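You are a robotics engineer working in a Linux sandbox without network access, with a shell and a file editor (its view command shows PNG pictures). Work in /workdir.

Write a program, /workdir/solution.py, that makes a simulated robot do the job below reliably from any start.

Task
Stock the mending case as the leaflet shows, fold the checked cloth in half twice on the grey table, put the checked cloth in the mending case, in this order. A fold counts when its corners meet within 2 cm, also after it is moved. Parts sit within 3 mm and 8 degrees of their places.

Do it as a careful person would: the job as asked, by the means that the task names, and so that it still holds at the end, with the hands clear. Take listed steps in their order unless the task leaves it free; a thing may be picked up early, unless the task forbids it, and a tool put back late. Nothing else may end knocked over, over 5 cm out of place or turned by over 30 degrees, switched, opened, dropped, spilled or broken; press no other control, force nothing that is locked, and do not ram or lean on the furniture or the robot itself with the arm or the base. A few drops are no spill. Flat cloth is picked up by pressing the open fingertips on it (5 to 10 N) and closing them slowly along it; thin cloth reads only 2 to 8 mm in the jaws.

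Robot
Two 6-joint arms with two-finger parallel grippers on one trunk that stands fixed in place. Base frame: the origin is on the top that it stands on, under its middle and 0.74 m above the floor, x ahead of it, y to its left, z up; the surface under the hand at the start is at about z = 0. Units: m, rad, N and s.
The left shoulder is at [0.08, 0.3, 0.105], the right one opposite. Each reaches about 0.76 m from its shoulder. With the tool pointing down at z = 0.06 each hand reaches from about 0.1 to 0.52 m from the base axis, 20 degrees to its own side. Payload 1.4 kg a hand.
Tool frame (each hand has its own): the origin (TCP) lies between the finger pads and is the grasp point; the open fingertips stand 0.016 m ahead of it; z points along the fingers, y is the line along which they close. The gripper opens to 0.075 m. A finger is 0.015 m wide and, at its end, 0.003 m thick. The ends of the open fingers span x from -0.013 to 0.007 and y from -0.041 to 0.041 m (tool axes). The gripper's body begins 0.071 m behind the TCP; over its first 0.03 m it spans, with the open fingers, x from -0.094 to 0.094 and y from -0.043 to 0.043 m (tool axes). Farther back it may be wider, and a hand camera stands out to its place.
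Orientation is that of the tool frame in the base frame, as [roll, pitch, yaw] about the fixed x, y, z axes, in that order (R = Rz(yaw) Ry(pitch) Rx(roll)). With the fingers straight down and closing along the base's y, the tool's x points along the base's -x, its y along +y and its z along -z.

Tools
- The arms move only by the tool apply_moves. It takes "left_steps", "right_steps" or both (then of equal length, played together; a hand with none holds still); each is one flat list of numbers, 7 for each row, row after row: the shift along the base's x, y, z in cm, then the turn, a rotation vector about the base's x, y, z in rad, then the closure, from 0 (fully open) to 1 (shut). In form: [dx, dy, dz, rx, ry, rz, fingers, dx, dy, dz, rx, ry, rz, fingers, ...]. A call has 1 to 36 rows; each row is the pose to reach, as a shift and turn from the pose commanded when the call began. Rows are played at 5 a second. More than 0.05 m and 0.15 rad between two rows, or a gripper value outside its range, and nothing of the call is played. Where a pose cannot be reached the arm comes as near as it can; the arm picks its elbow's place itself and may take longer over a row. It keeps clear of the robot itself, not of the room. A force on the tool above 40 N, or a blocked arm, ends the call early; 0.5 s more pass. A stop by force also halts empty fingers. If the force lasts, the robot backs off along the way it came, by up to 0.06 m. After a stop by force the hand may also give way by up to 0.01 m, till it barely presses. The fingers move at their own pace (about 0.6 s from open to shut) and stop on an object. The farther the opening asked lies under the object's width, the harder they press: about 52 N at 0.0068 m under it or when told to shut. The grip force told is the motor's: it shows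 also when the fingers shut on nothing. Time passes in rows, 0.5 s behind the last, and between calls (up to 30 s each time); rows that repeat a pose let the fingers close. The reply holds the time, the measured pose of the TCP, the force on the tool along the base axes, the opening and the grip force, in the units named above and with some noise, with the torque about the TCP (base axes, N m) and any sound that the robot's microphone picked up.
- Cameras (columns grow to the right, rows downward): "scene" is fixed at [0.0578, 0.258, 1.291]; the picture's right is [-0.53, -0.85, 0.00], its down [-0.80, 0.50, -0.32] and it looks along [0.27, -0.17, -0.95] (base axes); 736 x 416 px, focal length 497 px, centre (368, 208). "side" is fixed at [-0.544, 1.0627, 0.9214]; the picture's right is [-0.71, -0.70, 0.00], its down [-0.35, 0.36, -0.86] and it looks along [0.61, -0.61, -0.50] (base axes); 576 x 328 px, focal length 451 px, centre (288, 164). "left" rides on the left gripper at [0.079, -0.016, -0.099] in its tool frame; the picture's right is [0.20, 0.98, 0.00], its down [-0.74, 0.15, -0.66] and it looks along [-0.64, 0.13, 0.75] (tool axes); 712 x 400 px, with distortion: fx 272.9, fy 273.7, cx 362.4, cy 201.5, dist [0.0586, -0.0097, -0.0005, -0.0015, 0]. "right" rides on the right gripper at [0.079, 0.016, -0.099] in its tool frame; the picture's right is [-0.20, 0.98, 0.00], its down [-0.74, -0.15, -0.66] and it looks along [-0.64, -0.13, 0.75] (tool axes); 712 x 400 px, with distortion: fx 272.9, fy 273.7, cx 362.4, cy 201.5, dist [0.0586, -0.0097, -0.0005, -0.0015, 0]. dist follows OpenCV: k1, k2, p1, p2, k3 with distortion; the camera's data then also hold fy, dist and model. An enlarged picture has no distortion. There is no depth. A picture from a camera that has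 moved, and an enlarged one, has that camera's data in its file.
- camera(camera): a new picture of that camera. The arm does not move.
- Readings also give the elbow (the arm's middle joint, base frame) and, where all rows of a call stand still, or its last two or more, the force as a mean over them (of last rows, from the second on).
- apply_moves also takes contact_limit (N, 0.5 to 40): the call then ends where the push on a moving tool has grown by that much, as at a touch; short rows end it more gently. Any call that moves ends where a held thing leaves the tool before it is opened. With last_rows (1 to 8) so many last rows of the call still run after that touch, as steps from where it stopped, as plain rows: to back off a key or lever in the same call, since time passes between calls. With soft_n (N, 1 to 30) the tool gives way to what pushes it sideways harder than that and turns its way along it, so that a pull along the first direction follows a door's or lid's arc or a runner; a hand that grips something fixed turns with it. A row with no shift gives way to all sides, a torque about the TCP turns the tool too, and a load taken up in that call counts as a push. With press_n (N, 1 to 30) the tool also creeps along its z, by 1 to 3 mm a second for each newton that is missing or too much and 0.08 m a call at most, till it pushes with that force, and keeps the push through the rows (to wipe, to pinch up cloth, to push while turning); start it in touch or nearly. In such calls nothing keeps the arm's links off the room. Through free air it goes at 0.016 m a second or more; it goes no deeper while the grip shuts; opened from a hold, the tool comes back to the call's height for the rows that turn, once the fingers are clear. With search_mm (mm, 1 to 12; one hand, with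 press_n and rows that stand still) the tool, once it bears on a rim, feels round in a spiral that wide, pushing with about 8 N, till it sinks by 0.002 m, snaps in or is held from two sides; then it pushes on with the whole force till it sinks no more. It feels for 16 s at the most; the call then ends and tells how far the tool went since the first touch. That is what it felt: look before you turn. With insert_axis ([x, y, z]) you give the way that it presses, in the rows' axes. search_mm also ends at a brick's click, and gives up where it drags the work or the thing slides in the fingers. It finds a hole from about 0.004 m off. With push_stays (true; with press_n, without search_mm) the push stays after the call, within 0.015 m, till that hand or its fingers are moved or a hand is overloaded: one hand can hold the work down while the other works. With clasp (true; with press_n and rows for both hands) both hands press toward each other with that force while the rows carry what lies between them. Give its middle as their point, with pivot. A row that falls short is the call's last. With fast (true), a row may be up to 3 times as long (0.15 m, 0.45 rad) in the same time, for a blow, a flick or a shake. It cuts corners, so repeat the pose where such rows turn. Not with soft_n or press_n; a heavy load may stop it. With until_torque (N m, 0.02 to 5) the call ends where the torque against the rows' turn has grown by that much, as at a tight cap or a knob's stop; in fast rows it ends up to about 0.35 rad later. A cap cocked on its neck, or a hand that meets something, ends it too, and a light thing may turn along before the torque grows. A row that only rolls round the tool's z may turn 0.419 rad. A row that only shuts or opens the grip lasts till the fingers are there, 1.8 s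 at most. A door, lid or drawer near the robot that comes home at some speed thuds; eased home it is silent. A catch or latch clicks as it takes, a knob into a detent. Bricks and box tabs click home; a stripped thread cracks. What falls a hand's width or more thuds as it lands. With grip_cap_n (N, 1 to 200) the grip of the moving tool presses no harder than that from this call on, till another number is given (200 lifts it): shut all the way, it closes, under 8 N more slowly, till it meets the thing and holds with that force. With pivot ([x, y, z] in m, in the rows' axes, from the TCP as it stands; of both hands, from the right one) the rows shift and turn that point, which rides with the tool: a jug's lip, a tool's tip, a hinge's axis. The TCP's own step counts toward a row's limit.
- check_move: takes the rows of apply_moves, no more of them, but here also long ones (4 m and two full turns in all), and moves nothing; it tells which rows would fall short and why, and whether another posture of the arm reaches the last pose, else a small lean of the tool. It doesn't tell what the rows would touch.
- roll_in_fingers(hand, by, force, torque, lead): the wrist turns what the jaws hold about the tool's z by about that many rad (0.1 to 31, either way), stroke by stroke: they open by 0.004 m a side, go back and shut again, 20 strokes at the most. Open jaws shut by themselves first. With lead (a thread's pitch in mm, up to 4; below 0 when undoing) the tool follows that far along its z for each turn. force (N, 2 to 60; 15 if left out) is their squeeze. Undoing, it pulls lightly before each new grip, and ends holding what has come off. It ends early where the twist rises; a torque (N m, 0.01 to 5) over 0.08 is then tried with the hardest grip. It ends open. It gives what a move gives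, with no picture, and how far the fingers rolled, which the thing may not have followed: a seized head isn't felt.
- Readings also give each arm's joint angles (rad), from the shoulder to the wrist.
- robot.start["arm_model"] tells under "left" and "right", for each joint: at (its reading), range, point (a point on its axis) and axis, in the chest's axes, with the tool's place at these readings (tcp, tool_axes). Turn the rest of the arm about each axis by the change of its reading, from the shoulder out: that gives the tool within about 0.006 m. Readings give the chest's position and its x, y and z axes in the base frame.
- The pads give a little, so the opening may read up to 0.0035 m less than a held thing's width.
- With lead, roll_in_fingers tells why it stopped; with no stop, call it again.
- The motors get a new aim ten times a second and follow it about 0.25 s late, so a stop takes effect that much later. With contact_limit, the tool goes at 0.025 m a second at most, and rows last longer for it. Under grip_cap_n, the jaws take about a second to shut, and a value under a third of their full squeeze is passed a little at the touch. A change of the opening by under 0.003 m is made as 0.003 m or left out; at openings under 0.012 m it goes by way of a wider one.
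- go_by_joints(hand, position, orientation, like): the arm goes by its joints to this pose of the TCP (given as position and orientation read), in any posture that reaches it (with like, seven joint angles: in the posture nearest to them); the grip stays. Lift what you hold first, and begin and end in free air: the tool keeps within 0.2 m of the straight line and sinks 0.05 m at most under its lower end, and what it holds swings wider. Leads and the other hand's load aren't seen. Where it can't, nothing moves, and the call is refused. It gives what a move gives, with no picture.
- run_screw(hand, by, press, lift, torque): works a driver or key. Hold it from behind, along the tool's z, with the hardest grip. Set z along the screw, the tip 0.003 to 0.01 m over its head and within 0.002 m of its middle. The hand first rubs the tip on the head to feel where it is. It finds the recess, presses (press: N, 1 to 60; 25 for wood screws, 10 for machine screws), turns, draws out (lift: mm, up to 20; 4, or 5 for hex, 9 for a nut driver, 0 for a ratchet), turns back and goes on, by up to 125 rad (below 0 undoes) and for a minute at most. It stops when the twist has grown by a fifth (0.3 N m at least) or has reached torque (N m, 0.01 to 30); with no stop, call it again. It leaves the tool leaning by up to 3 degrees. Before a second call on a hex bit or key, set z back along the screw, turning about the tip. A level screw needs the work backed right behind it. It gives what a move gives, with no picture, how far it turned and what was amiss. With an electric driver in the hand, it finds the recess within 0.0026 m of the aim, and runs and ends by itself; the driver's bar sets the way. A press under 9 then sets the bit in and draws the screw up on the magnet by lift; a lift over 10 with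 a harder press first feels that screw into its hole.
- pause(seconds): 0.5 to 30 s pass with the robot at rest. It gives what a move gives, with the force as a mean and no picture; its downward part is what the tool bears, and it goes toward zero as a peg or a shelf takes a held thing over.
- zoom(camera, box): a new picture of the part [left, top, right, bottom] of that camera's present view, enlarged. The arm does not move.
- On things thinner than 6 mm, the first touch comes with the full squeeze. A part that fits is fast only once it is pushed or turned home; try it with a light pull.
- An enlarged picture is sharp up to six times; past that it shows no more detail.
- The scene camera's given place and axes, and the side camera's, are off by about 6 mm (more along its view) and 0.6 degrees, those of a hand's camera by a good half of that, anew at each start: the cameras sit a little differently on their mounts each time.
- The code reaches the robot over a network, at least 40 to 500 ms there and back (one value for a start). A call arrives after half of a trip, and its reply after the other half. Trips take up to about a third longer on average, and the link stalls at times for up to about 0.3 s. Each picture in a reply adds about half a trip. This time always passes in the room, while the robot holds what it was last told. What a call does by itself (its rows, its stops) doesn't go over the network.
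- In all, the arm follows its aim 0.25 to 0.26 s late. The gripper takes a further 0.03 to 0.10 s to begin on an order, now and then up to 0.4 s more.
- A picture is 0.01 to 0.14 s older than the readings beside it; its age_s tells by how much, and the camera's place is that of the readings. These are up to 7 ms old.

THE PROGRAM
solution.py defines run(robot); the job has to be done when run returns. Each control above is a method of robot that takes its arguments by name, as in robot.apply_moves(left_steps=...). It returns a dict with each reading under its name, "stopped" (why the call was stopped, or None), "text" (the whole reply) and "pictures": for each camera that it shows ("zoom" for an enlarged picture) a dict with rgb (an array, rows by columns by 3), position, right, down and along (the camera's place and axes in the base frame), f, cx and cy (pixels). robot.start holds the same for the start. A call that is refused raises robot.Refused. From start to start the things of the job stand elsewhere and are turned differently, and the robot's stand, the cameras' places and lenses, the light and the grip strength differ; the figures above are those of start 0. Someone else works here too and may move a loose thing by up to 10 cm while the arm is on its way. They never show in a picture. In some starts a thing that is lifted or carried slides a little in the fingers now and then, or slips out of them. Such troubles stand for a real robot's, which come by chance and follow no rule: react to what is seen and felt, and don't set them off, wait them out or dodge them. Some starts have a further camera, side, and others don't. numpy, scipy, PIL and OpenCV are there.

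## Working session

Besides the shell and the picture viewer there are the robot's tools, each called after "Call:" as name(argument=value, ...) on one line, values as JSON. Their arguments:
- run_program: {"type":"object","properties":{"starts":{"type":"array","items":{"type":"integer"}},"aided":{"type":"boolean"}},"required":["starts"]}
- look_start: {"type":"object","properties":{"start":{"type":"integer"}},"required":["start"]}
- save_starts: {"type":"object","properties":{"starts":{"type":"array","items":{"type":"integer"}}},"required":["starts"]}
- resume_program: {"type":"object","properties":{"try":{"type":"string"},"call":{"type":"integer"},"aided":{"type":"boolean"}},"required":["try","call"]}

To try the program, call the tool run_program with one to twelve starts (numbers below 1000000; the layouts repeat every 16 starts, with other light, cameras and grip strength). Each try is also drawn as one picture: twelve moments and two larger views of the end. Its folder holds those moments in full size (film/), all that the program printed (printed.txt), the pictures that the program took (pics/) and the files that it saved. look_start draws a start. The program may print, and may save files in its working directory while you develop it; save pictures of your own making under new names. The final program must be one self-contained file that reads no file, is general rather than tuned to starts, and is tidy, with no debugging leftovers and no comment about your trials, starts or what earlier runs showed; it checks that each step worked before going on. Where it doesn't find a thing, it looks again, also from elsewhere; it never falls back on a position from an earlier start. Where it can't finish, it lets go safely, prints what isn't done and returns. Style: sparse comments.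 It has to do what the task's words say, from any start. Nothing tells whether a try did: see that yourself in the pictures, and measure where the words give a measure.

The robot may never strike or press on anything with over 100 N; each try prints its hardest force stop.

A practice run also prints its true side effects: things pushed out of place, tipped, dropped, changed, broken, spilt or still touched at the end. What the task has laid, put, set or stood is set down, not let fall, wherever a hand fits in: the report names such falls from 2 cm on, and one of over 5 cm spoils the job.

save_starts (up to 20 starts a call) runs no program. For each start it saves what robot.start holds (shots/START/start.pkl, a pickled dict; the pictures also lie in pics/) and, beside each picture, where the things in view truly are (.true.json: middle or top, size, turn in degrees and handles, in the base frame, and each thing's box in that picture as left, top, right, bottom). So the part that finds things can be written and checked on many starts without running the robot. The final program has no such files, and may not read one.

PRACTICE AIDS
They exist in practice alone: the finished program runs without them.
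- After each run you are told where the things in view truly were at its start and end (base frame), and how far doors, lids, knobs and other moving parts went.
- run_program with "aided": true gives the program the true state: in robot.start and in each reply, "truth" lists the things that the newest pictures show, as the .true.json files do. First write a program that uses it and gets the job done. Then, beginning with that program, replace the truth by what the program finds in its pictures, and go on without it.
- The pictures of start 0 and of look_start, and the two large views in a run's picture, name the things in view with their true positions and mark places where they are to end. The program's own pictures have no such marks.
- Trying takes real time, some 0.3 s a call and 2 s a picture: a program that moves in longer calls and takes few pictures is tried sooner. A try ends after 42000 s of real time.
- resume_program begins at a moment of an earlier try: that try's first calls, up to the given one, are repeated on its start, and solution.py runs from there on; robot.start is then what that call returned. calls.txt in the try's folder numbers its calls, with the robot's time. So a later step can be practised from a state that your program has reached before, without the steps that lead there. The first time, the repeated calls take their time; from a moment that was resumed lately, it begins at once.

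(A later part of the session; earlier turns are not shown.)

```bash
cd /workdir && cat src/7_cloth.py
```

```text
# -------------------------------------------------------- seeing the cloth

CLOTH, CHECK, LAYER = .333, .01665, .00105


def cloth_evidence(views, points, doubt=.2):
    """Above zero where the views show blue at the points, below zero where they show none."""
    points, evidence = points + 2 * LAYER * Z, 0
    for view in views:
        pixels, weight = view.project(points), view.eye[2] / ((points - view.eye) ** 2).sum(-1)
        evidence = evidence + weight * (lookup(view.blueness, pixels) - doubt) * view.shows(pixels)
    return evidence


class Sheet:
    """The rectangle round the cloth, and the share of it that the cloth fills."""

    def __init__(self, frame, size, filled=1.):
        self.frame, self.size, self.filled = frame, np.array(size), filled
    def __repr__(self): return f'sheet {np.round(place(self.frame)[:2] * 1000)} {heading(self.frame[:3, 0]):.2f} {np.round(self.size * 1000)} {self.filled:.2f}'  #D

    def folds(self, play=.04, filled=.78):
        """How often the cloth is folded in half; None if its outline fits no such folds."""
        halved = self.size < .75 * CLOTH
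        return halved.sum() if self.filled > filled and (abs(self.size - CLOTH / (1 + halved)) < play).all() else None

    def points(self, spare=0.):
        return apply(self.frame, grid(*[np.linspace(-half, half, 12) for half in self.size / 2 + spare], [0]))

    def edges(self):
        """For each edge: a frame in its middle with x inward, and the cloth's length and width from there."""
        return [(self.frame @ pose(0 * Z, rot(i * PI / 2 * Z)) @ pose(-self.size[i % 2] / 2 * X), *np.roll(self.size, i))
                for i in range(4)]

    def corners(self):
        return [edge @ pose(-width / 2 * Y) for edge, _, width in self.edges()]

    def facing(self, direction):
        """The same rectangle with its x axis as near to the direction as can be."""
        edge, *size = max(self.edges(), key=lambda each: each[0][:3, 0] @ direction)
        return Sheet(pose(place(self.frame), edge), size, self.filled)

    def arc(self, drift, turn):
        """Closely spaced motions that drift and turn the cloth evenly; the drift turns along with the cloth."""
        middle = place(self.frame)
        shares = np.pad(np.linspace(0, 1, int((norm(drift) + .11 * abs(turn)) / .011) + 2), 2, 'edge')
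        chords = (shares * np.sinc(shares * turn / 2 / PI))[:, None] * (rot(np.outer(shares * turn / 2, Z)) @ drift)
        return pose(middle + chords, rot(np.outer(shares * turn, Z))) @ pose(-middle)

    def tows(self, drift, turn):
        """Spots by which to tow the cloth so that friction turns it as asked, each with the drift that fits it."""
        middle = place(self.frame)
        rests, spots = (self.points(spare) - middle for spare in (-.01, -.035))
        drifts = drift + grid(span(.24, .01), span(.24, .01), [0])
        drags = unit(drifts[:, None] + turn * np.cross(Z, rests))
        force, moment = drags.mean(1), np.cross(rests, drags)[..., 2:].mean(1)
        off_line = abs(force @ np.cross(Z, spots).T - moment) / (norm(force)[:, None] + 1e-6)
        misfit = norm(drifts - drift)[:, None] + 5 * off_line + .2 * abs(unit(force) @ spots.T - .04)
        return zip(misfit.min(0), middle + spots, drifts[misfit.argmin(0)])


def find_sheet(views, room, direction):
    step = .0015
    along_x, along_y = span(TABLE_HALF[0], step), span(TABLE_HALF[1], step)
    points = room.grounded(apply(room.table, grid(along_x, along_y, [0]))).reshape(len(along_x), -1, 3)
    blue = (cloth_evidence(views, points) > 0).astype(np.uint8)
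    blue[blue > 0] = body_distance(points[blue > 0] + .01 * Z) > .01
    blue = cv2.morphologyEx(blue, cv2.MORPH_OPEN, np.ones((3, 3)))
    blue = cv2.morphologyEx(blue, cv2.MORPH_CLOSE, cv2.getStructuringElement(cv2.MORPH_ELLIPSE, (31, 31)))
    _, labels, stats, _ = cv2.connectedComponentsWithStats(blue)
    areas = np.r_[0, stats[1:, cv2.CC_STAT_AREA]] * step ** 2
    if areas.max() < .004:
        return None
    middle, size, degrees = cv2.minAreaRect(points[labels == areas.argmax(), :2].astype(np.float32))
    return Sheet(planar(np.array([*middle, np.radians(degrees)])), size, areas.max() / np.prod(size)).facing(direction)


def find_corner(views, guess, along, across, reach=.03):
    """The corner near the guess from which the cloth extends along and across; None if there is none."""
    for outside, inside, step, turns in ((reach + .02, reach + .04, .002, span(.24, .06)), (.032, .06, .0008, span(.15, .025))):
        steps = np.arange(-outside, inside, step)
        fits = []
        for turn in turns:
            axes = np.array([along, across]) @ rot(turn * Z).T
            evidence = cloth_evidence(views, guess + grid(steps, steps) @ axes, .08).reshape(len(steps), -1) * step ** 2
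            sums = evidence[::-1, ::-1].cumsum(0).cumsum(1)[::-1, ::-1]
            offset = steps[[*np.unravel_index(sums.argmax(), sums.shape)]] - step / 2
            fits.append((sums.max() - evidence.clip(0).sum(), (evidence > 0).sum() * step ** 2, offset, axes))
        _, area, offset, (along, across) = max(fits, key=lambda fit: fit[0])
        if area < .0004 or offset.min() < .006 - outside:
            return None
        guess = guess + offset @ [along, across]
    return guess


def fit_checks(view, corner, stripes, reach):
    """Find the top layer's corner by its checks, within reach of the given frame, whose x and y run along the edges.

    The stripes are 1 or -1 for each axis: whether the cloth begins with a blue one. Returns score, place and axes.
    """
    wave = np.tanh(3 * np.sin(PI * np.arange(.0005, 2.6 * CHECK, .001) / CHECK))
    pattern = np.add.outer(*np.outer(stripes, wave)).astype(np.float32)
    steps, fits = np.arange(-.02, reach + .012 + 2.6 * CHECK, .001), []
    for first, second in product(span(.3, .1), repeat=2):
        axes = np.array([rot(first * Z) @ X, rot(second * Z) @ Y])
        spots = (grid(steps, steps) @ axes).reshape(len(steps), -1, 3)
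        pixels = view.project(apply(corner, spots))
        shade = np.diff(tint(lookup(view.soft, pixels)))[..., 0]
        likeness = cv2.matchTemplate(np.where(view.shows(pixels), shade, shade.mean()), pattern, cv2.TM_CCOEFF_NORMED)
        spots = spots[:len(likeness), :len(likeness)].reshape(-1, 3)
        scores = likeness.ravel() - 7 * spots.clip(0).sum(1) - (spots.min(1) < -.008) - (spots.max(1) > reach)
        fits.append((scores.max(), apply(corner, spots[scores.argmax()]), axes @ corner[:3, :3].T))
    return max(fits, key=lambda fit: fit[0])


# ----------------------------------------------------------------- folding

PINCH_FORCE, PEAK_FORCE, PIN_FORCE = 9, 18, 3.5
T = dict(side=.003, lag=.011, crimps=(.009, .006), first=.042, fan=(.78,), half=.164)  #D


def squeeze(rig, poses, opening, shut=.001, cap=200):
    """Shut the fingers slowly while the hands take the poses given for each opening."""
    openings = np.r_[np.linspace(opening, .012, 10)[1:], np.full(8, shut)]
    for _ in range(4):
        try:
            return rig.play({arm: ([posed(max(each, .01)) for each in openings], openings)
                             for arm, posed in poses.items()}, grip_cap_n=cap)
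        except Stopped as stop:
            # Cloth that gives way between the fingers is reported as a lost hold.
            if 'left the tool' not in str(stop):
                raise
            openings = openings[openings <= max(shut, *(arm.gap for arm in poses))]


class Fold:
    """Both hands pinch up the far end of the cloth and bring it onto the other end."""

    def __init__(self, rig, sheet):
        self.rig, self.arms = rig, rig.arms
        edge, _, width = min(sheet.edges(), key=lambda each: each[0][0, 0])
        self.onward = edge[:3, 0]
        self.corners = {arm: place(edge) - width / 2 * self.inward(arm) for arm in self.arms}
        self.insets, self.splays = dict(zip(self.arms, self.INSETS)), dict(zip(self.arms, self.SPLAYS))

    def inward(self, arm):
        return np.cross(Z, self.onward) * (1 if arm is self.rig.left else -1)

    def tool(self, arm, onward, height, tilt=0., opening=0.):
        """The pose with the rear fingertip at this place from the hand's corner; a tilt points the fingers back."""
        turn = rot(tilt * np.cross(Z, self.onward))
        matrix = turn @ hand_down(heading(self.inward(arm)), self.splays[arm])
        point = self.corners[arm] + self.insets[arm] * self.inward(arm) + onward * self.onward
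        return at_tip(point + (height + .006 * abs(matrix[2, 0])) * Z + opening / 2 * turn @ self.onward, matrix)

    def go(self, *stops, arms=None, step=.012, opening=None):
        self.rig.carry({arm: [self.tool(arm, *stop) for stop in stops] for arm in arms or self.arms}, step, opening)

    def see_corners(self, arms, toward, reach=.03):
        overview = self.rig.look(np.vstack([corner + grid([-.1, .1], [-.1, .1], [0]) for corner in self.corners.values()]))
        for arm in arms:
            corner = find_corner([arm.look(), overview], self.corners[arm], toward * self.onward, self.inward(arm), reach)
            dev_corner(arm, corner)  #D
            if corner is None:
                raise Trouble('a corner of the cloth is not where it should be')
            self.corners[arm] = corner

    def spacing(self):
        return norm(self.corners[self.rig.left] - self.corners[self.rig.right])

    def square_up(self, middle):
        spacing, self.onward = self.spacing() + self.STRETCH, -X
        self.corners = {arm: middle - spacing / 2 * self.inward(arm) for arm in self.arms}

    def within_reach(self):
        """Splay the hands as far as they need to reach their corners; returns whether that is enough."""
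        for arm in self.arms:
            while not arm.reaches(np.array([self.tool(arm, -.016, height) for height in (-.01, .02)]), .08).all():
                self.splays[arm] += .04
                if self.splays[arm] > .82:
                    return False
        return True

    def take_up(self):
        arms = self.arms
        for arm in arms:
            arm.set_opening(.04)
            arm.travel(*arm.leaning([shifted(self.tool(arm, .05, .05), -.07 * (self.LAYERS - 1) * self.inward(arm))]))
        for attempt in range(4):
            self.pinch(arms, attempt)
            dev('GAP', *[arm.gap * 1000 for arm in self.arms])  #D
            arms = [arm for arm in self.arms if arm.gap < 1.2 * LAYER]
            if not arms:
                return
        raise Trouble('the fingers did not catch the cloth')

    def pinch(self, arms, attempt):
        """Gather the edge between one fingertip on the cloth and one that sweeps in from beside it."""
        depths = dict(zip(self.arms, np.add(self.DEPTHS, .002 * attempt)))
        opening = max(depths.values()) + .008

        def tool(arm, height, gap):
            if self.LAYERS == 1:
                return self.tool(arm, depths[arm] - opening, height, -.03, gap)
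            return self.tool(arm, depths[arm], height, -T.get('step', .0022) / max(gap, .025), -gap)

        def pressed(arm, gap):
            return arm.pressing(shifted(tool(arm, 0, gap), self.LEAD * self.onward), PINCH_FORCE)

        for arm in arms:
            arm.set_opening(opening)
        self.rig.carry({arm: [tool(arm, .04, opening)] for arm in arms})
        self.see_corners(arms, 1)
        self.within_reach()
        for arm in arms:
            arm.settle(tool(arm, .002 + .005 * self.LAYERS, opening))
        self.rig.play({arm: ([arm.pressing(tool(arm, 0, opening), PINCH_FORCE * share) for share in (0, .3, .6, 1, 1)], None)
                       for arm in arms})
        dev_now(self.rig, 'pressed'); dev_look(arms)  #D
        self.rig.play({arm: ([pressed(arm, opening)], None) for arm in arms})
        dev_now(self.rig, 'loaded')  #D
        squeeze(self.rig, {arm: partial(pressed, arm) for arm in arms}, opening)
        dev_now(self.rig, 'shut'); dev_look(arms)  #D
        self.rig.carry({arm: [shifted(arm.tool, height * Z) for height in (0, .012)] for arm in arms}, .006)

    def settle(self, *stop):
        for arm in self.arms:
            arm.settle(self.tool(arm, *stop), .008)

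    def pin_and_open(self, onward, toward, opening):
        """Hold the cloth down with one finger while the other one opens, a little higher, onward or back."""
        openings = np.r_[0, 0, np.linspace(0, opening, 7)]
        forces = np.minimum(2 * np.arange(9), PIN_FORCE)
        self.rig.play({arm: ([arm.pressing(self.tool(arm, onward + min(toward, 0) * gap, 0, -.07 * toward, gap), force)
                              for gap, force in zip(openings, forces)], openings) for arm in self.arms})
        self.rig.carry({arm: [shifted(arm.tool, height * Z) for height in (.006, .05)] for arm in self.arms}, .008)
        dev_now(self.rig, 'open')  #D

    def stroke(self, onward, toward, length):
        self.go(*[(onward - .012, .05, -.08 * toward)] * 3, opening=0)
        self.go((onward - .012, .014, -.08 * toward), (onward, .008, -.08 * toward), step=.008)
        self.pin_and_open(onward, toward, length)

    def leave(self):
        self.rig.carry({arm: [shifted(arm.goal, .02 * Z), shifted(arm.goal, .05 * Z - .06 * self.inward(arm))] for arm in self.arms})
        [arm.look() for arm in self.arms]  #D


class FirstFold(Fold):
    """The cloth is lifted and laid down turned over, so that the crease left by the pinch ends up lying flat."""
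    LAYERS, INSETS, DEPTHS, SPLAYS, LEAD, STRETCH = 1, (.021, .021), (.032, .032), (.15, .15), 0, .011
    SHORT, SKEW, ALONG = .017, .019, .009

    def aim_at_other_end(self):
        """Take the corners of the lying end as the goal, as far as the spacing of the held ones allows."""
        (left, right), spacing = self.arms, self.spacing()
        self.see_corners(self.arms, 1, .05)
        dev_held(self.arms); dev_now(self.rig, 'aimed')  #D
        self.corners[right] = self.corners[right] + self.SKEW * self.onward
        across = unit(self.corners[right] - self.corners[left])
        middle = (self.corners[left] + self.corners[right]) / 2 + self.ALONG * across
        self.onward = np.cross(across, Z)
        self.corners = {left: middle - spacing / 2 * across, right: middle + spacing / 2 * across}
        self.within_reach()

    def make(self, beside):
        self.take_up()
        self.go((.02, .08, .1), (.02, .16, .4))
        self.square_up(beside + [.47, .19, 0])
        self.go((.01, .27, .8), (.01, .34, 1.1), (.01, .34, 1.1))
        dev_now(self.rig, 'hanging'); self.rig.look()  #D
        self.splays = dict(zip(self.arms, self.SPLAYS))
        self.go((.035, .31, 1), (.075, .28, .8), (.2, .16, .3))
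        dev_now(self.rig, 'trailing'); dev_look(self.arms)  #D
        self.corners = {arm: corner + .045 * self.onward for arm, corner in self.corners.items()}
        self.go((.115, .12, .1), (.06, .06))
        short = self.SHORT
        self.aim_at_other_end()
        arc = [(short + back, height) for back, height in ((.028, .06), (.011, .032), (.009, .03))]
< truncated lines 282-405 >
...rection, views = self.sheet.frame[:3, 0] if self.sheet else X, []
        for attempt in range(5):
            if attempt < 2:
                for arm in rig.arms:
                    arm.stand_aside(area)
                views = [rig.look(area + .3 * (area - area.mean(0)))]
            else:
                views += self.look_closer(area[cloth_evidence(views, area) == 0] if self.sheet else area)
            self.sheet = find_sheet(views, self.room, direction)
            area = self.sheet.points(.015) if self.sheet else self.room.free_spots(.05)
            if self.sheet and (cloth_evidence(views, area) == 0).mean() <= .02 * attempt:
                dev_cloth(self.sheet)  #D
                return self.sheet
        raise Trouble('the cloth was not found')

    def look_closer(self, points):
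        for arm in sorted(self.rig.arms, key=lambda arm: norm(points.mean(0) - place(arm.root))):
            tools = arm.viewpoints(points.mean(0), (.24, .42), 1500, .025)
            tools = tools[tools[:, 2, 3] > .1]
            with suppress(Trouble):
                arm.go_to_any(tools[np.argsort(.01 * arm.effort(tools) - arm.sees(tools, points).mean(1))])
                return [arm.look()]
        return []

    def slides(self, goal, turn):
        """Fingertip spots, drift and turn of slides toward the goal, best first. An open cloth needs both hands."""
        rig, sheet, middle = self.rig, self.sheet, place(self.sheet.frame)
        long = sheet.size > .75 * CLOTH
        across = Y if long.all() else sheet.frame[:3, long.argmax()] * np.sign(sheet.frame[1, long.argmax()])
        choices = []
        for part in (turn, .75 * turn, turn / 2, 0):
            drift, left_over = rot(-part / 2 * Z) @ (goal - middle) / np.sinc(part / 2 / PI), .12 * abs(turn - part)
            if long.any():
                lead = .06 * unit(drift)[0] * long.all()
                choices += [(left_over + abs(ahead - lead) / 2, dict(zip(rig.arms, middle + ahead * X + np.outer([.12, -.12], across))),
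                             drift, part) for ahead in span(.06 if long.all() else .03, .03)]
            if not long.all():
                choices += [(left_over + misfit + .01 * norm(spot - place(arm.root)), {arm: spot}, fitting, part)
                            for misfit, spot, fitting in sheet.tows(drift, part) for arm in rig.arms]
        return [choice[1:] for choice in sorted(choices, key=lambda choice: choice[0])]

    def plan_slides(self, goal, turn):
        """The cloth's motions and the hands' ways for the slides that there is room for."""
        def room_round(points):
            return np.minimum(self.room.distance(points), body_distance(points)).min()

        def ways_for(arm, points, turns):
            for twist in (0, .5, -.5, 1, -1):
                yaws = heading(arm.outward(points.mean(0))) + turns - turns.mean() + twist
                way = np.array(arm.leaning(at_tip(points, hand_down(yaws))))
                if arm.clearance(shifted(way, (.01 + points[0, 2]) * Z), 0, alone=True).min() > .012:
                    yield way

        def apart(ways):
            joints = [backward(arm.root, way) for arm, way in zip(self.rig.arms, ways)]
            return min(self.rig.left.apart(*joints).min(), .04) if ways[1:] else .04

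        area, offered = self.sheet.points(-.008) + .012 * Z, []
        for spots, drift, part in self.slides(goal, turn):
            if offered.count(set(spots)) == (2 if self.sheet.folds() else 5):
                continue
            motions = self.sheet.arc(drift, part)
            tracks = {arm: self.room.grounded(apply(motions, [spot])[:, 0]) for arm, spot in spots.items()}
            if any(abs(norm(flat(track - place(arm.root))) - .39).max() > .2 for arm, track in tracks.items()):
                continue
            if room_round(apply(motions, area)) < min(room_round(area) - .005, .005):
                continue
            ways = max(product(*(ways_for(arm, track, heading(motions[:, :3, 0])) for arm, track in tracks.items())),
                       key=apart, default=None)
            if ways and apart(ways) > .02:
                offered.append(set(spots))
                yield motions, dict(zip(spots, ways))

    def slide(self, goal, turn):
        """Slide the cloth along an arc under the fingertips."""
        rig = self.rig
        for motions, ways in self.plan_slides(goal, turn):
            with suppress(Trouble):
                for arm in rig.arms:
                    if arm not in ways:
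                        arm.stand_aside(apply(motions[::4], self.sheet.points(.05)).reshape(-1, 3))
                for arm, way in ways.items():
                    arm.set_opening(0)
                    arm.travel(arm.raised(way[0], .05))
                if rig.allows({arm: [*way, arm.raised(way[-1], .06)] for arm, way in ways.items()}):
                    break
        else:
            raise Trouble('there is no room to slide the cloth')
        rig.carry({arm: [shifted(way[0], .01 * Z)] for arm, way in ways.items()})
        rig.play({arm: ([arm.pressing(tool, min(2 * row, 3)) for row, tool in enumerate(way)], None)
                  for arm, way in ways.items()})
        rig.carry({arm: [shifted(way[-1], .05 * Z)] for arm, way in ways.items()})
        self.sheet.frame = motions[-4] @ self.sheet.frame
        dev('slide', goal, turn, *[arm.side for arm in ways], *[tip(w[[0, -1]])[:, :2].round(2).ravel() for w in ways.values()], 'expect', self.sheet)  #D
        self.survey()

    def arrange(self, goal, yaw, play=.016):
        for attempt in range(7):
            turn = rotvec(pose(goal, rot(yaw * Z)) @ inverse(self.sheet.frame))[2]
            if max(.13 * abs(turn), norm(place(self.sheet.frame) - goal)) < play + .003 * attempt:
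                return
            self.slide(goal, turn)
        raise Trouble('the cloth does not slide')

    def fold(self, kind):
        if kind is FirstFold:
            self.sheet = self.sheet.facing(X)
            self.arrange(self.beside + [.3, .16, 0], 0)
            self.learn_stripes()
        else:
            self.arrange(self.beside + [.285, .125, 0], -PI / 2)
        fold = kind(self.rig, self.sheet)
        if not fold.within_reach():
            raise Trouble('the cloth is out of reach')
        dev('splays', *fold.splays.values()); save_state(self, self.rig, f'ready{kind.LAYERS}')  #D
        self.sheet = fold.make(self.beside)
        self.survey()

    def fold_twice(self):
        folds = self.survey().folds()
        while folds != 2:
            if folds is None:
                raise Trouble('the cloth does not lie flat and square')
            self.fold((FirstFold, SecondFold)[folds])
            if self.sheet.folds() != folds + 1:
                raise Trouble('a fold did not come out right')
            save_state(self, self.rig, f'fold{folds + 1}')  #D
            folds += 1

    def see_corner(self, toward):
        """A close view of the cloth's corner on this side, and the corner's frame."""
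        corner = max(self.sheet.corners(), key=lambda each: place(each) @ toward)
        guess = self.room.grounded(place(corner))
        view = self.rig.look(apply(corner, grid([-.06, .12], [-.06, .12], [0])))
        found = find_corner([view], guess, *corner[:3, :2].T, .02)
        return view, pose(guess if found is None else found, corner)

    def learn_stripes(self):
        """The corner that ends on top has the opposite stripes of the far right one."""
        view, corner = self.see_corner(X - Y)
        stripes = max(product((1, -1), repeat=2), key=lambda each: fit_checks(view, corner, each, .008)[0])
        self.stripes = -np.array(stripes)
        dev('NOTE stripes', self.stripes)  #D

    def see_top_layer(self, toward):
        """The top layer's free corner, the directions of its edges, and the margins of the lower layers."""
        self.survey()
        view, outline = self.see_corner(toward)
        score, corner, axes = fit_checks(view, shifted(outline, .007 * Z), self.stripes, .045)
        corner = corner - .007 * Z
        margins = apply(inverse(outline), corner)[:2]
        dev_top(self.rig, outline, corner, score, margins)  #D
        return corner, axes, margins

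    def knead(self, arm, corner, inward, stops, force, step=0.):
        """Press both fingertips on the cloth and take them through pairs of places on a line. The outer one is a step lower."""
        yaw = heading(np.cross(inward, Z))
        yaw += PI * (np.cos(yaw - heading(arm.outward(corner))) < 0)

        def tool(outer, inner, height):
            matrix = rot(step / (inner - outer) * np.cross(inward, Z)) @ hand_down(yaw)
            return arm.leaning([at_tip(corner + (outer + inner) / 2 * inward + height * Z, matrix)])[0]

        way = np.vstack([np.linspace(*pair, 5)[[0, 1, 2, 3, 4, 4]] for pair in zip(stops, stops[1:])])
        ramp = [(.02, 0), (.012, 0), (.006, 0), (.004, .4), (.004, .8), (.004, 1)]
        rows = [(*stops[0], *row) for row in ramp] + [(*pair, .004, 1) for pair in way] + [(*stops[-1], *row) for row in ramp[::-1]]
        arm.set_opening(stops[0][1] - stops[0][0])
        arm.travel(tool(*stops[0], .045))
        arm.settle(tool(*stops[0], .028))
        if T.get('mid'): arm.follow([arm.pressing(tool(*row), share * force) for *row, share in rows[:12]], [inner - outer for outer, inner, *_ in rows[:12]]); arm.look(); rows = rows[12:]  #D
        arm.follow([arm.pressing(tool(*row), share * force) for *row, share in rows], [inner - outer for outer, inner, *_ in rows])
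        arm.glide(tool(*stops[-1], .045))
        arm.look()  #D

    def square_corners(self, arm, toward):
        """Draw a lagging top layer up to the edge, and bend the curl out of the free corners."""
        corner, axes, margins = self.see_top_layer(toward)
        for _ in range(3):
            lag, (inward, along) = margins.max(), axes[np.argsort(-margins)]
            if lag < T['lag']:
                break
            self.knead(arm, corner + .022 * along, inward, [(.004 - lag, .026), (.004 - lag, .03 - lag)], 7, .002)
            corner, axes, margins = self.see_top_layer(toward)
        for depth in T['crimps']:
            self.knead(arm, corner, unit(axes.sum(0)), np.array([(0, .041), (.024, .041), (.002, .041)]) + depth, PINCH_FORCE)
            corner, axes, margins = self.see_top_layer(toward)

    def pinch_peak(self, arm, depth):
        """Take hold of the corner where both folds meet. Returns its frame, with x along the diagonal."""
        peak = min(self.sheet.corners(), key=lambda corner: norm(place(corner) - self.peak)) @ pose(0 * Z, rot(PI / 4 * Z))
        peak[:3, 3], opening = self.room.grounded(place(peak)), depth + .008
        leans = np.arange(0, .9, .02)
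        tools = astride(peak, leans, depth, .025, opening)
        lean = leans[(arm.reaches(tools, .08) + np.minimum(arm.clearance(tools, opening), .015)).argmax()]
        arm.set_opening(opening)
        arm.travel(*arm.leaning([astride(peak, lean, depth, .05, opening)]))
        arm.settle(astride(peak, lean, depth, .025, opening))
        arm.look()  #D
        arm.follow([arm.pressing(astride(peak, lean, depth, height, opening), share * PEAK_FORCE)
                    for height, share in ((.014, 0), (.008, 0), (.004, .3), (.004, .7), (.004, 1), (.004, 1))])
        squeeze(self.rig, {arm: lambda gap: arm.pressing(
            astride(peak, lean, depth + min(opening - gap, .01), .004, gap), PEAK_FORCE)}, opening, 0, 25)
        arm.look(); dev_cloth('shut')  #D
        with suppress(Stopped):
            self.rig.carry({arm: [shifted(arm.tool, height * Z) for height in (0, .035)]})
        dev('GAP', arm.gap * 1000); arm.look(); dev_cloth('lifted')  #D
        if arm.gap < .7 * LAYER:
            raise Trouble('the fingers did not catch the folded cloth')
        return peak

    def draw_in(self, depth):
        """Tow the cloth over the side wall of the case, and swing it round so that it ends square to the tray."""
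        rig, arm = self.rig, self.rig.right
        rig.left.stand_aside(grid(np.linspace(.1, .55, 8), np.linspace(-.4, .2, 12), [0]))
        peak = inverse(self.tray) @ self.pinch_peak(arm, depth)
        trailing, way = apply(peak, .15 * X), []
        for stop in [stop for stop in TOW_PATH[:-3] if stop[0] < peak[0, 3]] + TOW_PATH[-3:]:
            for spot in np.linspace(place(peak), stop, int(norm(stop - place(peak)) / .011) + 2)[1:]:
                peak = pose(spot, rot(heading(trailing - spot) * Z))
                trailing = apply(peak, .15 * X)
                way.append(self.tray @ peak @ at_tip([.04, 0, .043], hand_down(-PI / 2)))
        try:
            rig.carry({arm: way + [shifted(way[-1], self.tray[:3, :3] @ [.002, .012, -.03])]})
        finally:
            self.peak = tip(arm.tool)
        arm.look(); dev_cloth('laid'); dev('GAP', arm.gap * 1000)  #D
        arm.follow([shifted(arm.goal, gap / 4 * Z) for gap in (.012, .02, .03)], [.012, .02, .03])
        arm.withdraw()
        self.sheet.frame = self.tray

    def overhang(self):
        square = Sheet(inverse(self.tray) @ self.sheet.frame, [CLOTH / 2] * 2)
        return abs(square.points()[:, :2]).max() - (CASE_SIDE - WALL)

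    def stow(self):
        if self.failures:
            self.survey()
        if self.peak is None:
            self.arrange(flat(apply(self.tray, [.275, .02, 0])), -PI / 2, .025)
            self.peak = place(self.sheet.frame) + CLOTH / 4 * (X - Y)
            save_state(self, self.rig, 'slid')  #D
        if self.overhang() > .05:
            self.draw_in(.045 + .004 * self.failures)
            self.survey()
        for _ in range(3):
            dev('NOTE overhang', self.overhang() * 1000)  #D
            if self.overhang() < .004:
                return
            self.slide(flat(place(self.tray)), PI / 4 - (heading(self.sheet.frame[:3, 0]) + PI / 4) % (PI / 2))
        if self.overhang() > .01:
            raise Trouble('the cloth does not lie inside the case')

    def recover(self):
        """Lower what the hands hold, open them and lift them clear."""
        for arm in self.rig.arms:
            arm.retake_aim()
        holding = [arm for arm in self.rig.arms if arm.opening < .002 and arm.gap > .7 * LAYER]
        if holding:
            with suppress(Trouble):
                self.rig.carry({arm: [shifted(arm.goal, min(.02 - tip(arm.goal)[2], 0) * Z)] for arm in holding})
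        for arm in self.rig.arms:
            if arm in holding or tip(arm.tool)[2] < .04:
                arm.set_opening(max(arm.gap, .03))
                arm.withdraw()

    def persist(self, step):
        for self.failures in range(4):
            try:
                return step()
            except Trouble as trouble:
                dev('TROUBLE', trouble, [(x.name, x.lineno) for x in traceback.extract_tb(trouble.__traceback__)])  #D
                reason = trouble
                self.recover()
        raise reason
```

```bash
cd /workdir && sed -n 248,385p src/7_cloth.py; cat src/8_run.py
```

```text
        [arm.look() for arm in self.arms]  #D


class FirstFold(Fold):
    """The cloth is lifted and laid down turned over, so that the crease left by the pinch ends up lying flat."""
    LAYERS, INSETS, DEPTHS, SPLAYS, LEAD, STRETCH = 1, (.021, .021), (.032, .032), (.15, .15), 0, .011
    SHORT, SKEW, ALONG = .017, .019, .009

    def aim_at_other_end(self):
        """Take the corners of the lying end as the goal, as far as the spacing of the held ones allows."""
        (left, right), spacing = self.arms, self.spacing()
        self.see_corners(self.arms, 1, .05)
        dev_held(self.arms); dev_now(self.rig, 'aimed')  #D
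        self.corners[right] = self.corners[right] + self.SKEW * self.onward
        across = unit(self.corners[right] - self.corners[left])
        middle = (self.corners[left] + self.corners[right]) / 2 + self.ALONG * across
        self.onward = np.cross(across, Z)
        self.corners = {left: middle - spacing / 2 * across, right: middle + spacing / 2 * across}
        self.within_reach()

    def make(self, beside):
        self.take_up()
        self.go((.02, .08, .1), (.02, .16, .4))
        self.square_up(beside + [.47, .19, 0])
        self.go((.01, .27, .8), (.01, .34, 1.1), (.01, .34, 1.1))
        dev_now(self.rig, 'hanging'); self.rig.look()  #D
        self.splays = dict(zip(self.arms, self.SPLAYS))
        self.go((.035, .31, 1), (.075, .28, .8), (.2, .16, .3))
        dev_now(self.rig, 'trailing'); dev_look(self.arms)  #D
        self.corners = {arm: corner + .045 * self.onward for arm, corner in self.corners.items()}
        self.go((.115, .12, .1), (.06, .06))
        short = self.SHORT
        self.aim_at_other_end()
        arc = [(short + back, height) for back, height in ((.028, .06), (.011, .032), (.009, .03))]
        self.go(arc[0], arc[1], arc[1])
        self.aim_at_other_end()
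        self.go(arc[2], (short + .002, .012))
        self.settle(short, .007)
        dev_now(self.rig, 'down'); dev_look(self.arms)  #D
        gaps = np.array([.008, .02, .035, .05, .05])
        self.rig.play({arm: ([self.tool(arm, short - .85 * gap, .008, 0, gap) for gap in gaps], gaps) for arm in self.arms})
        dev_now(self.rig, 'wide'); dev_look(self.arms)  #D
        self.go((short - .044, .04, 0, .05), step=.008)
        dev_now(self.rig, 'open'); dev_look(self.arms)  #D
        self.go(*[(short - .007, .04)] * 2, opening=0)
        self.settle(short - .007, .022)
        self.rig.play({arm: ([arm.pressing(self.tool(arm, short - .014 + height / 3, height), force) for height, force in
                              ((.016, 0), (.012, 1), (.008, 2), (.004, 3), (.002, 4), (.002, 4), (.002, 0), (.01, 0))], None) for arm in self.arms})
        dev_now(self.rig, 'flat')  #D
        self.leave()
        return Sheet(pose(np.mean([*self.corners.values()], 0) - CLOTH / 4 * X), [CLOTH / 2, CLOTH])


class SecondFold(Fold):
    """The far end is turned over onto the near one. The right hand has the corners, the left one the first fold."""
    LAYERS, INSETS, DEPTHS, SPLAYS, LEAD, STRETCH = 2, (.028, .032), (.03, .0295), (.6, .55), .011, .005
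    TILT, HALF, LANDING = .35, .164, -.028

    def see_corners(self, arms, toward, reach=.03):
        """The raised first fold looks nearer than it is, so its corner is put at the known width."""
        super().see_corners(arms, toward, reach)
        left, right = self.arms
        if left in arms:
            width = (self.corners[left] - self.corners[right]) @ self.inward(right)
            dev('NOTE width', width * 1000)  #D
            self.corners[left] = self.corners[left] + (CLOTH / 2 - width) * self.inward(right)

    def track_lying_end(self, reach=.03):
        """Follow the lying end, which the pull drags along and turns a little."""
        (left, right), before = self.arms, dict(self.corners)
        self.see_corners([right], -1, reach)
        turn = rot((before[right] - self.corners[right])[1] / CLOTH * Z)
        self.onward = turn @ self.onward
        self.corners[left] = self.corners[right] + turn @ (before[left] - before[right])

    def roll_to_middle(self):
        """Pull level until the new fold has rolled to the middle; it moves half as far as the hands."""
        right, onward = self.rig.right, self.LANDING - .028
        for share in (.55, 1):
            self.settle(onward, .021, self.TILT)
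            before = self.corners[right]
            with suppress(Trouble):
                self.track_lying_end()
            onward += (before - self.corners[right]) @ self.onward
            guess = self.corners[right] - T['half'] * self.onward + .005 * Z
            crease = find_corner([self.rig.look(guess + grid([-.12, .12], [-.12, .12], [0]))], guess, self.onward, self.inward(right))
            goal = self.LANDING if crease is None else onward + 2.1 * (guess - crease) @ self.onward
            dev('NOTE roll', onward * 1000, crease is not None and (guess - crease) @ self.onward * 1000, goal * 1000)  #D
            goal = np.clip(.75 * goal + .25 * self.LANDING, self.LANDING - .02, self.LANDING + .006)
            onward += max(goal - onward, 0) * share
        self.settle(onward, .02, self.TILT)
        return onward

    def make(self, beside):
        self.take_up()
        self.go((.05, .08))
        self.square_up(beside + [.28, .16, 0])
        self.splays = dict(zip(self.arms, (.68, .44)))
        dev_now(self.rig, 'lift'); dev_look(self.arms)  #D
        self.go((-.14, .17, .3), (-.18, .17, .5))
        self.go((-.14, .11, .4))
        self.go((-.085, .05, self.TILT))
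        dev_now(self.rig, 'low')  #D
        self.track_lying_end(.05)
        self.insets = dict(zip(self.arms, np.add(self.INSETS, [-T['side'], T['side']])))
        dev_held(self.arms)  #D
        self.go((self.LANDING - .042, .03, self.TILT))
        onward = self.roll_to_middle()
        self.settle(onward, .01, self.TILT)
        dev_now(self.rig, 'down'); dev_step(self)  #D
        self.stroke_open(onward)
        self.leave()
        return Sheet(pose(self.corners[self.rig.right] + CLOTH / 4 * (X + Y)), [CLOTH / 2, CLOTH / 2])

    def stroke_open(self, onward):
        """Let go of the pinched ridge, which now lies folded back, and stroke it flat."""
        gaps = np.array([.008, .014, .02, .02])
        self.rig.play({arm: ([self.tool(arm, onward + gap / 2, .01, self.TILT, -gap) for gap in gaps], gaps) for arm in self.arms})
        dev_now(self.rig, 'wide')  #D
        self.go((onward + .022, .02, self.TILT, -.02), (onward + .035, .05, .2, -.02), step=.006)
        dev_now(self.rig, 'open'); dev_step(self)  #D
        left, right = self.arms
        self.insets = {left: .022, right: T['first']}
        self.stroke(onward - .02, 1, .066)
        dev_step(self)  #D
        self.leave()
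        self.see_corners([right], -1)
        right.stand_aside(self.corners[right] + grid(span(.12, .04), span(.12, .04), [0]))
        self.arms, self.corners[left], self.insets[left], self.splays[left], along = [left], self.corners[right], 0, .1, self.onward
        for angle in T['fan']:
            self.onward = rot(angle * Z) @ along
            left.travel(self.tool(left, -.07, .05))
            self.stroke(-.058, 1, .072)


TOW_PATH = [(.11, -.015, 0), (0, 0, 0), (-.055, .018, 0), (-.102, -.008, 0), (-.106, -.055, 0), (-.086, -.095, 0)]




# ----------------------------------------------------------------- the job

def run(robot):
    rig = Rig(robot)
    ahead, faults = ['stock the case', 'fold the cloth twice', 'put the cloth in the case'], []
    try:
        learn_room(rig)
        faults += Stocker(rig).stock_all()
        ahead.pop(0)
        folder = Folder(rig)
        save_state(folder, rig, 'stocked')  #D
        for step in (folder.fold_twice, folder.stow):
            folder.persist(step)
            ahead.pop(0)
        if folder.sheet.folds(.025, .85) != 2:
            faults.append('the corners of the folded cloth may not meet within 2 cm')
    except Trouble as trouble:
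        faults.append(f'{", ".join(ahead)} ({trouble})')
    dev('END', faults)  #D
    print('Not done: ' + '; '.join(faults) if faults else 'Done.')
```

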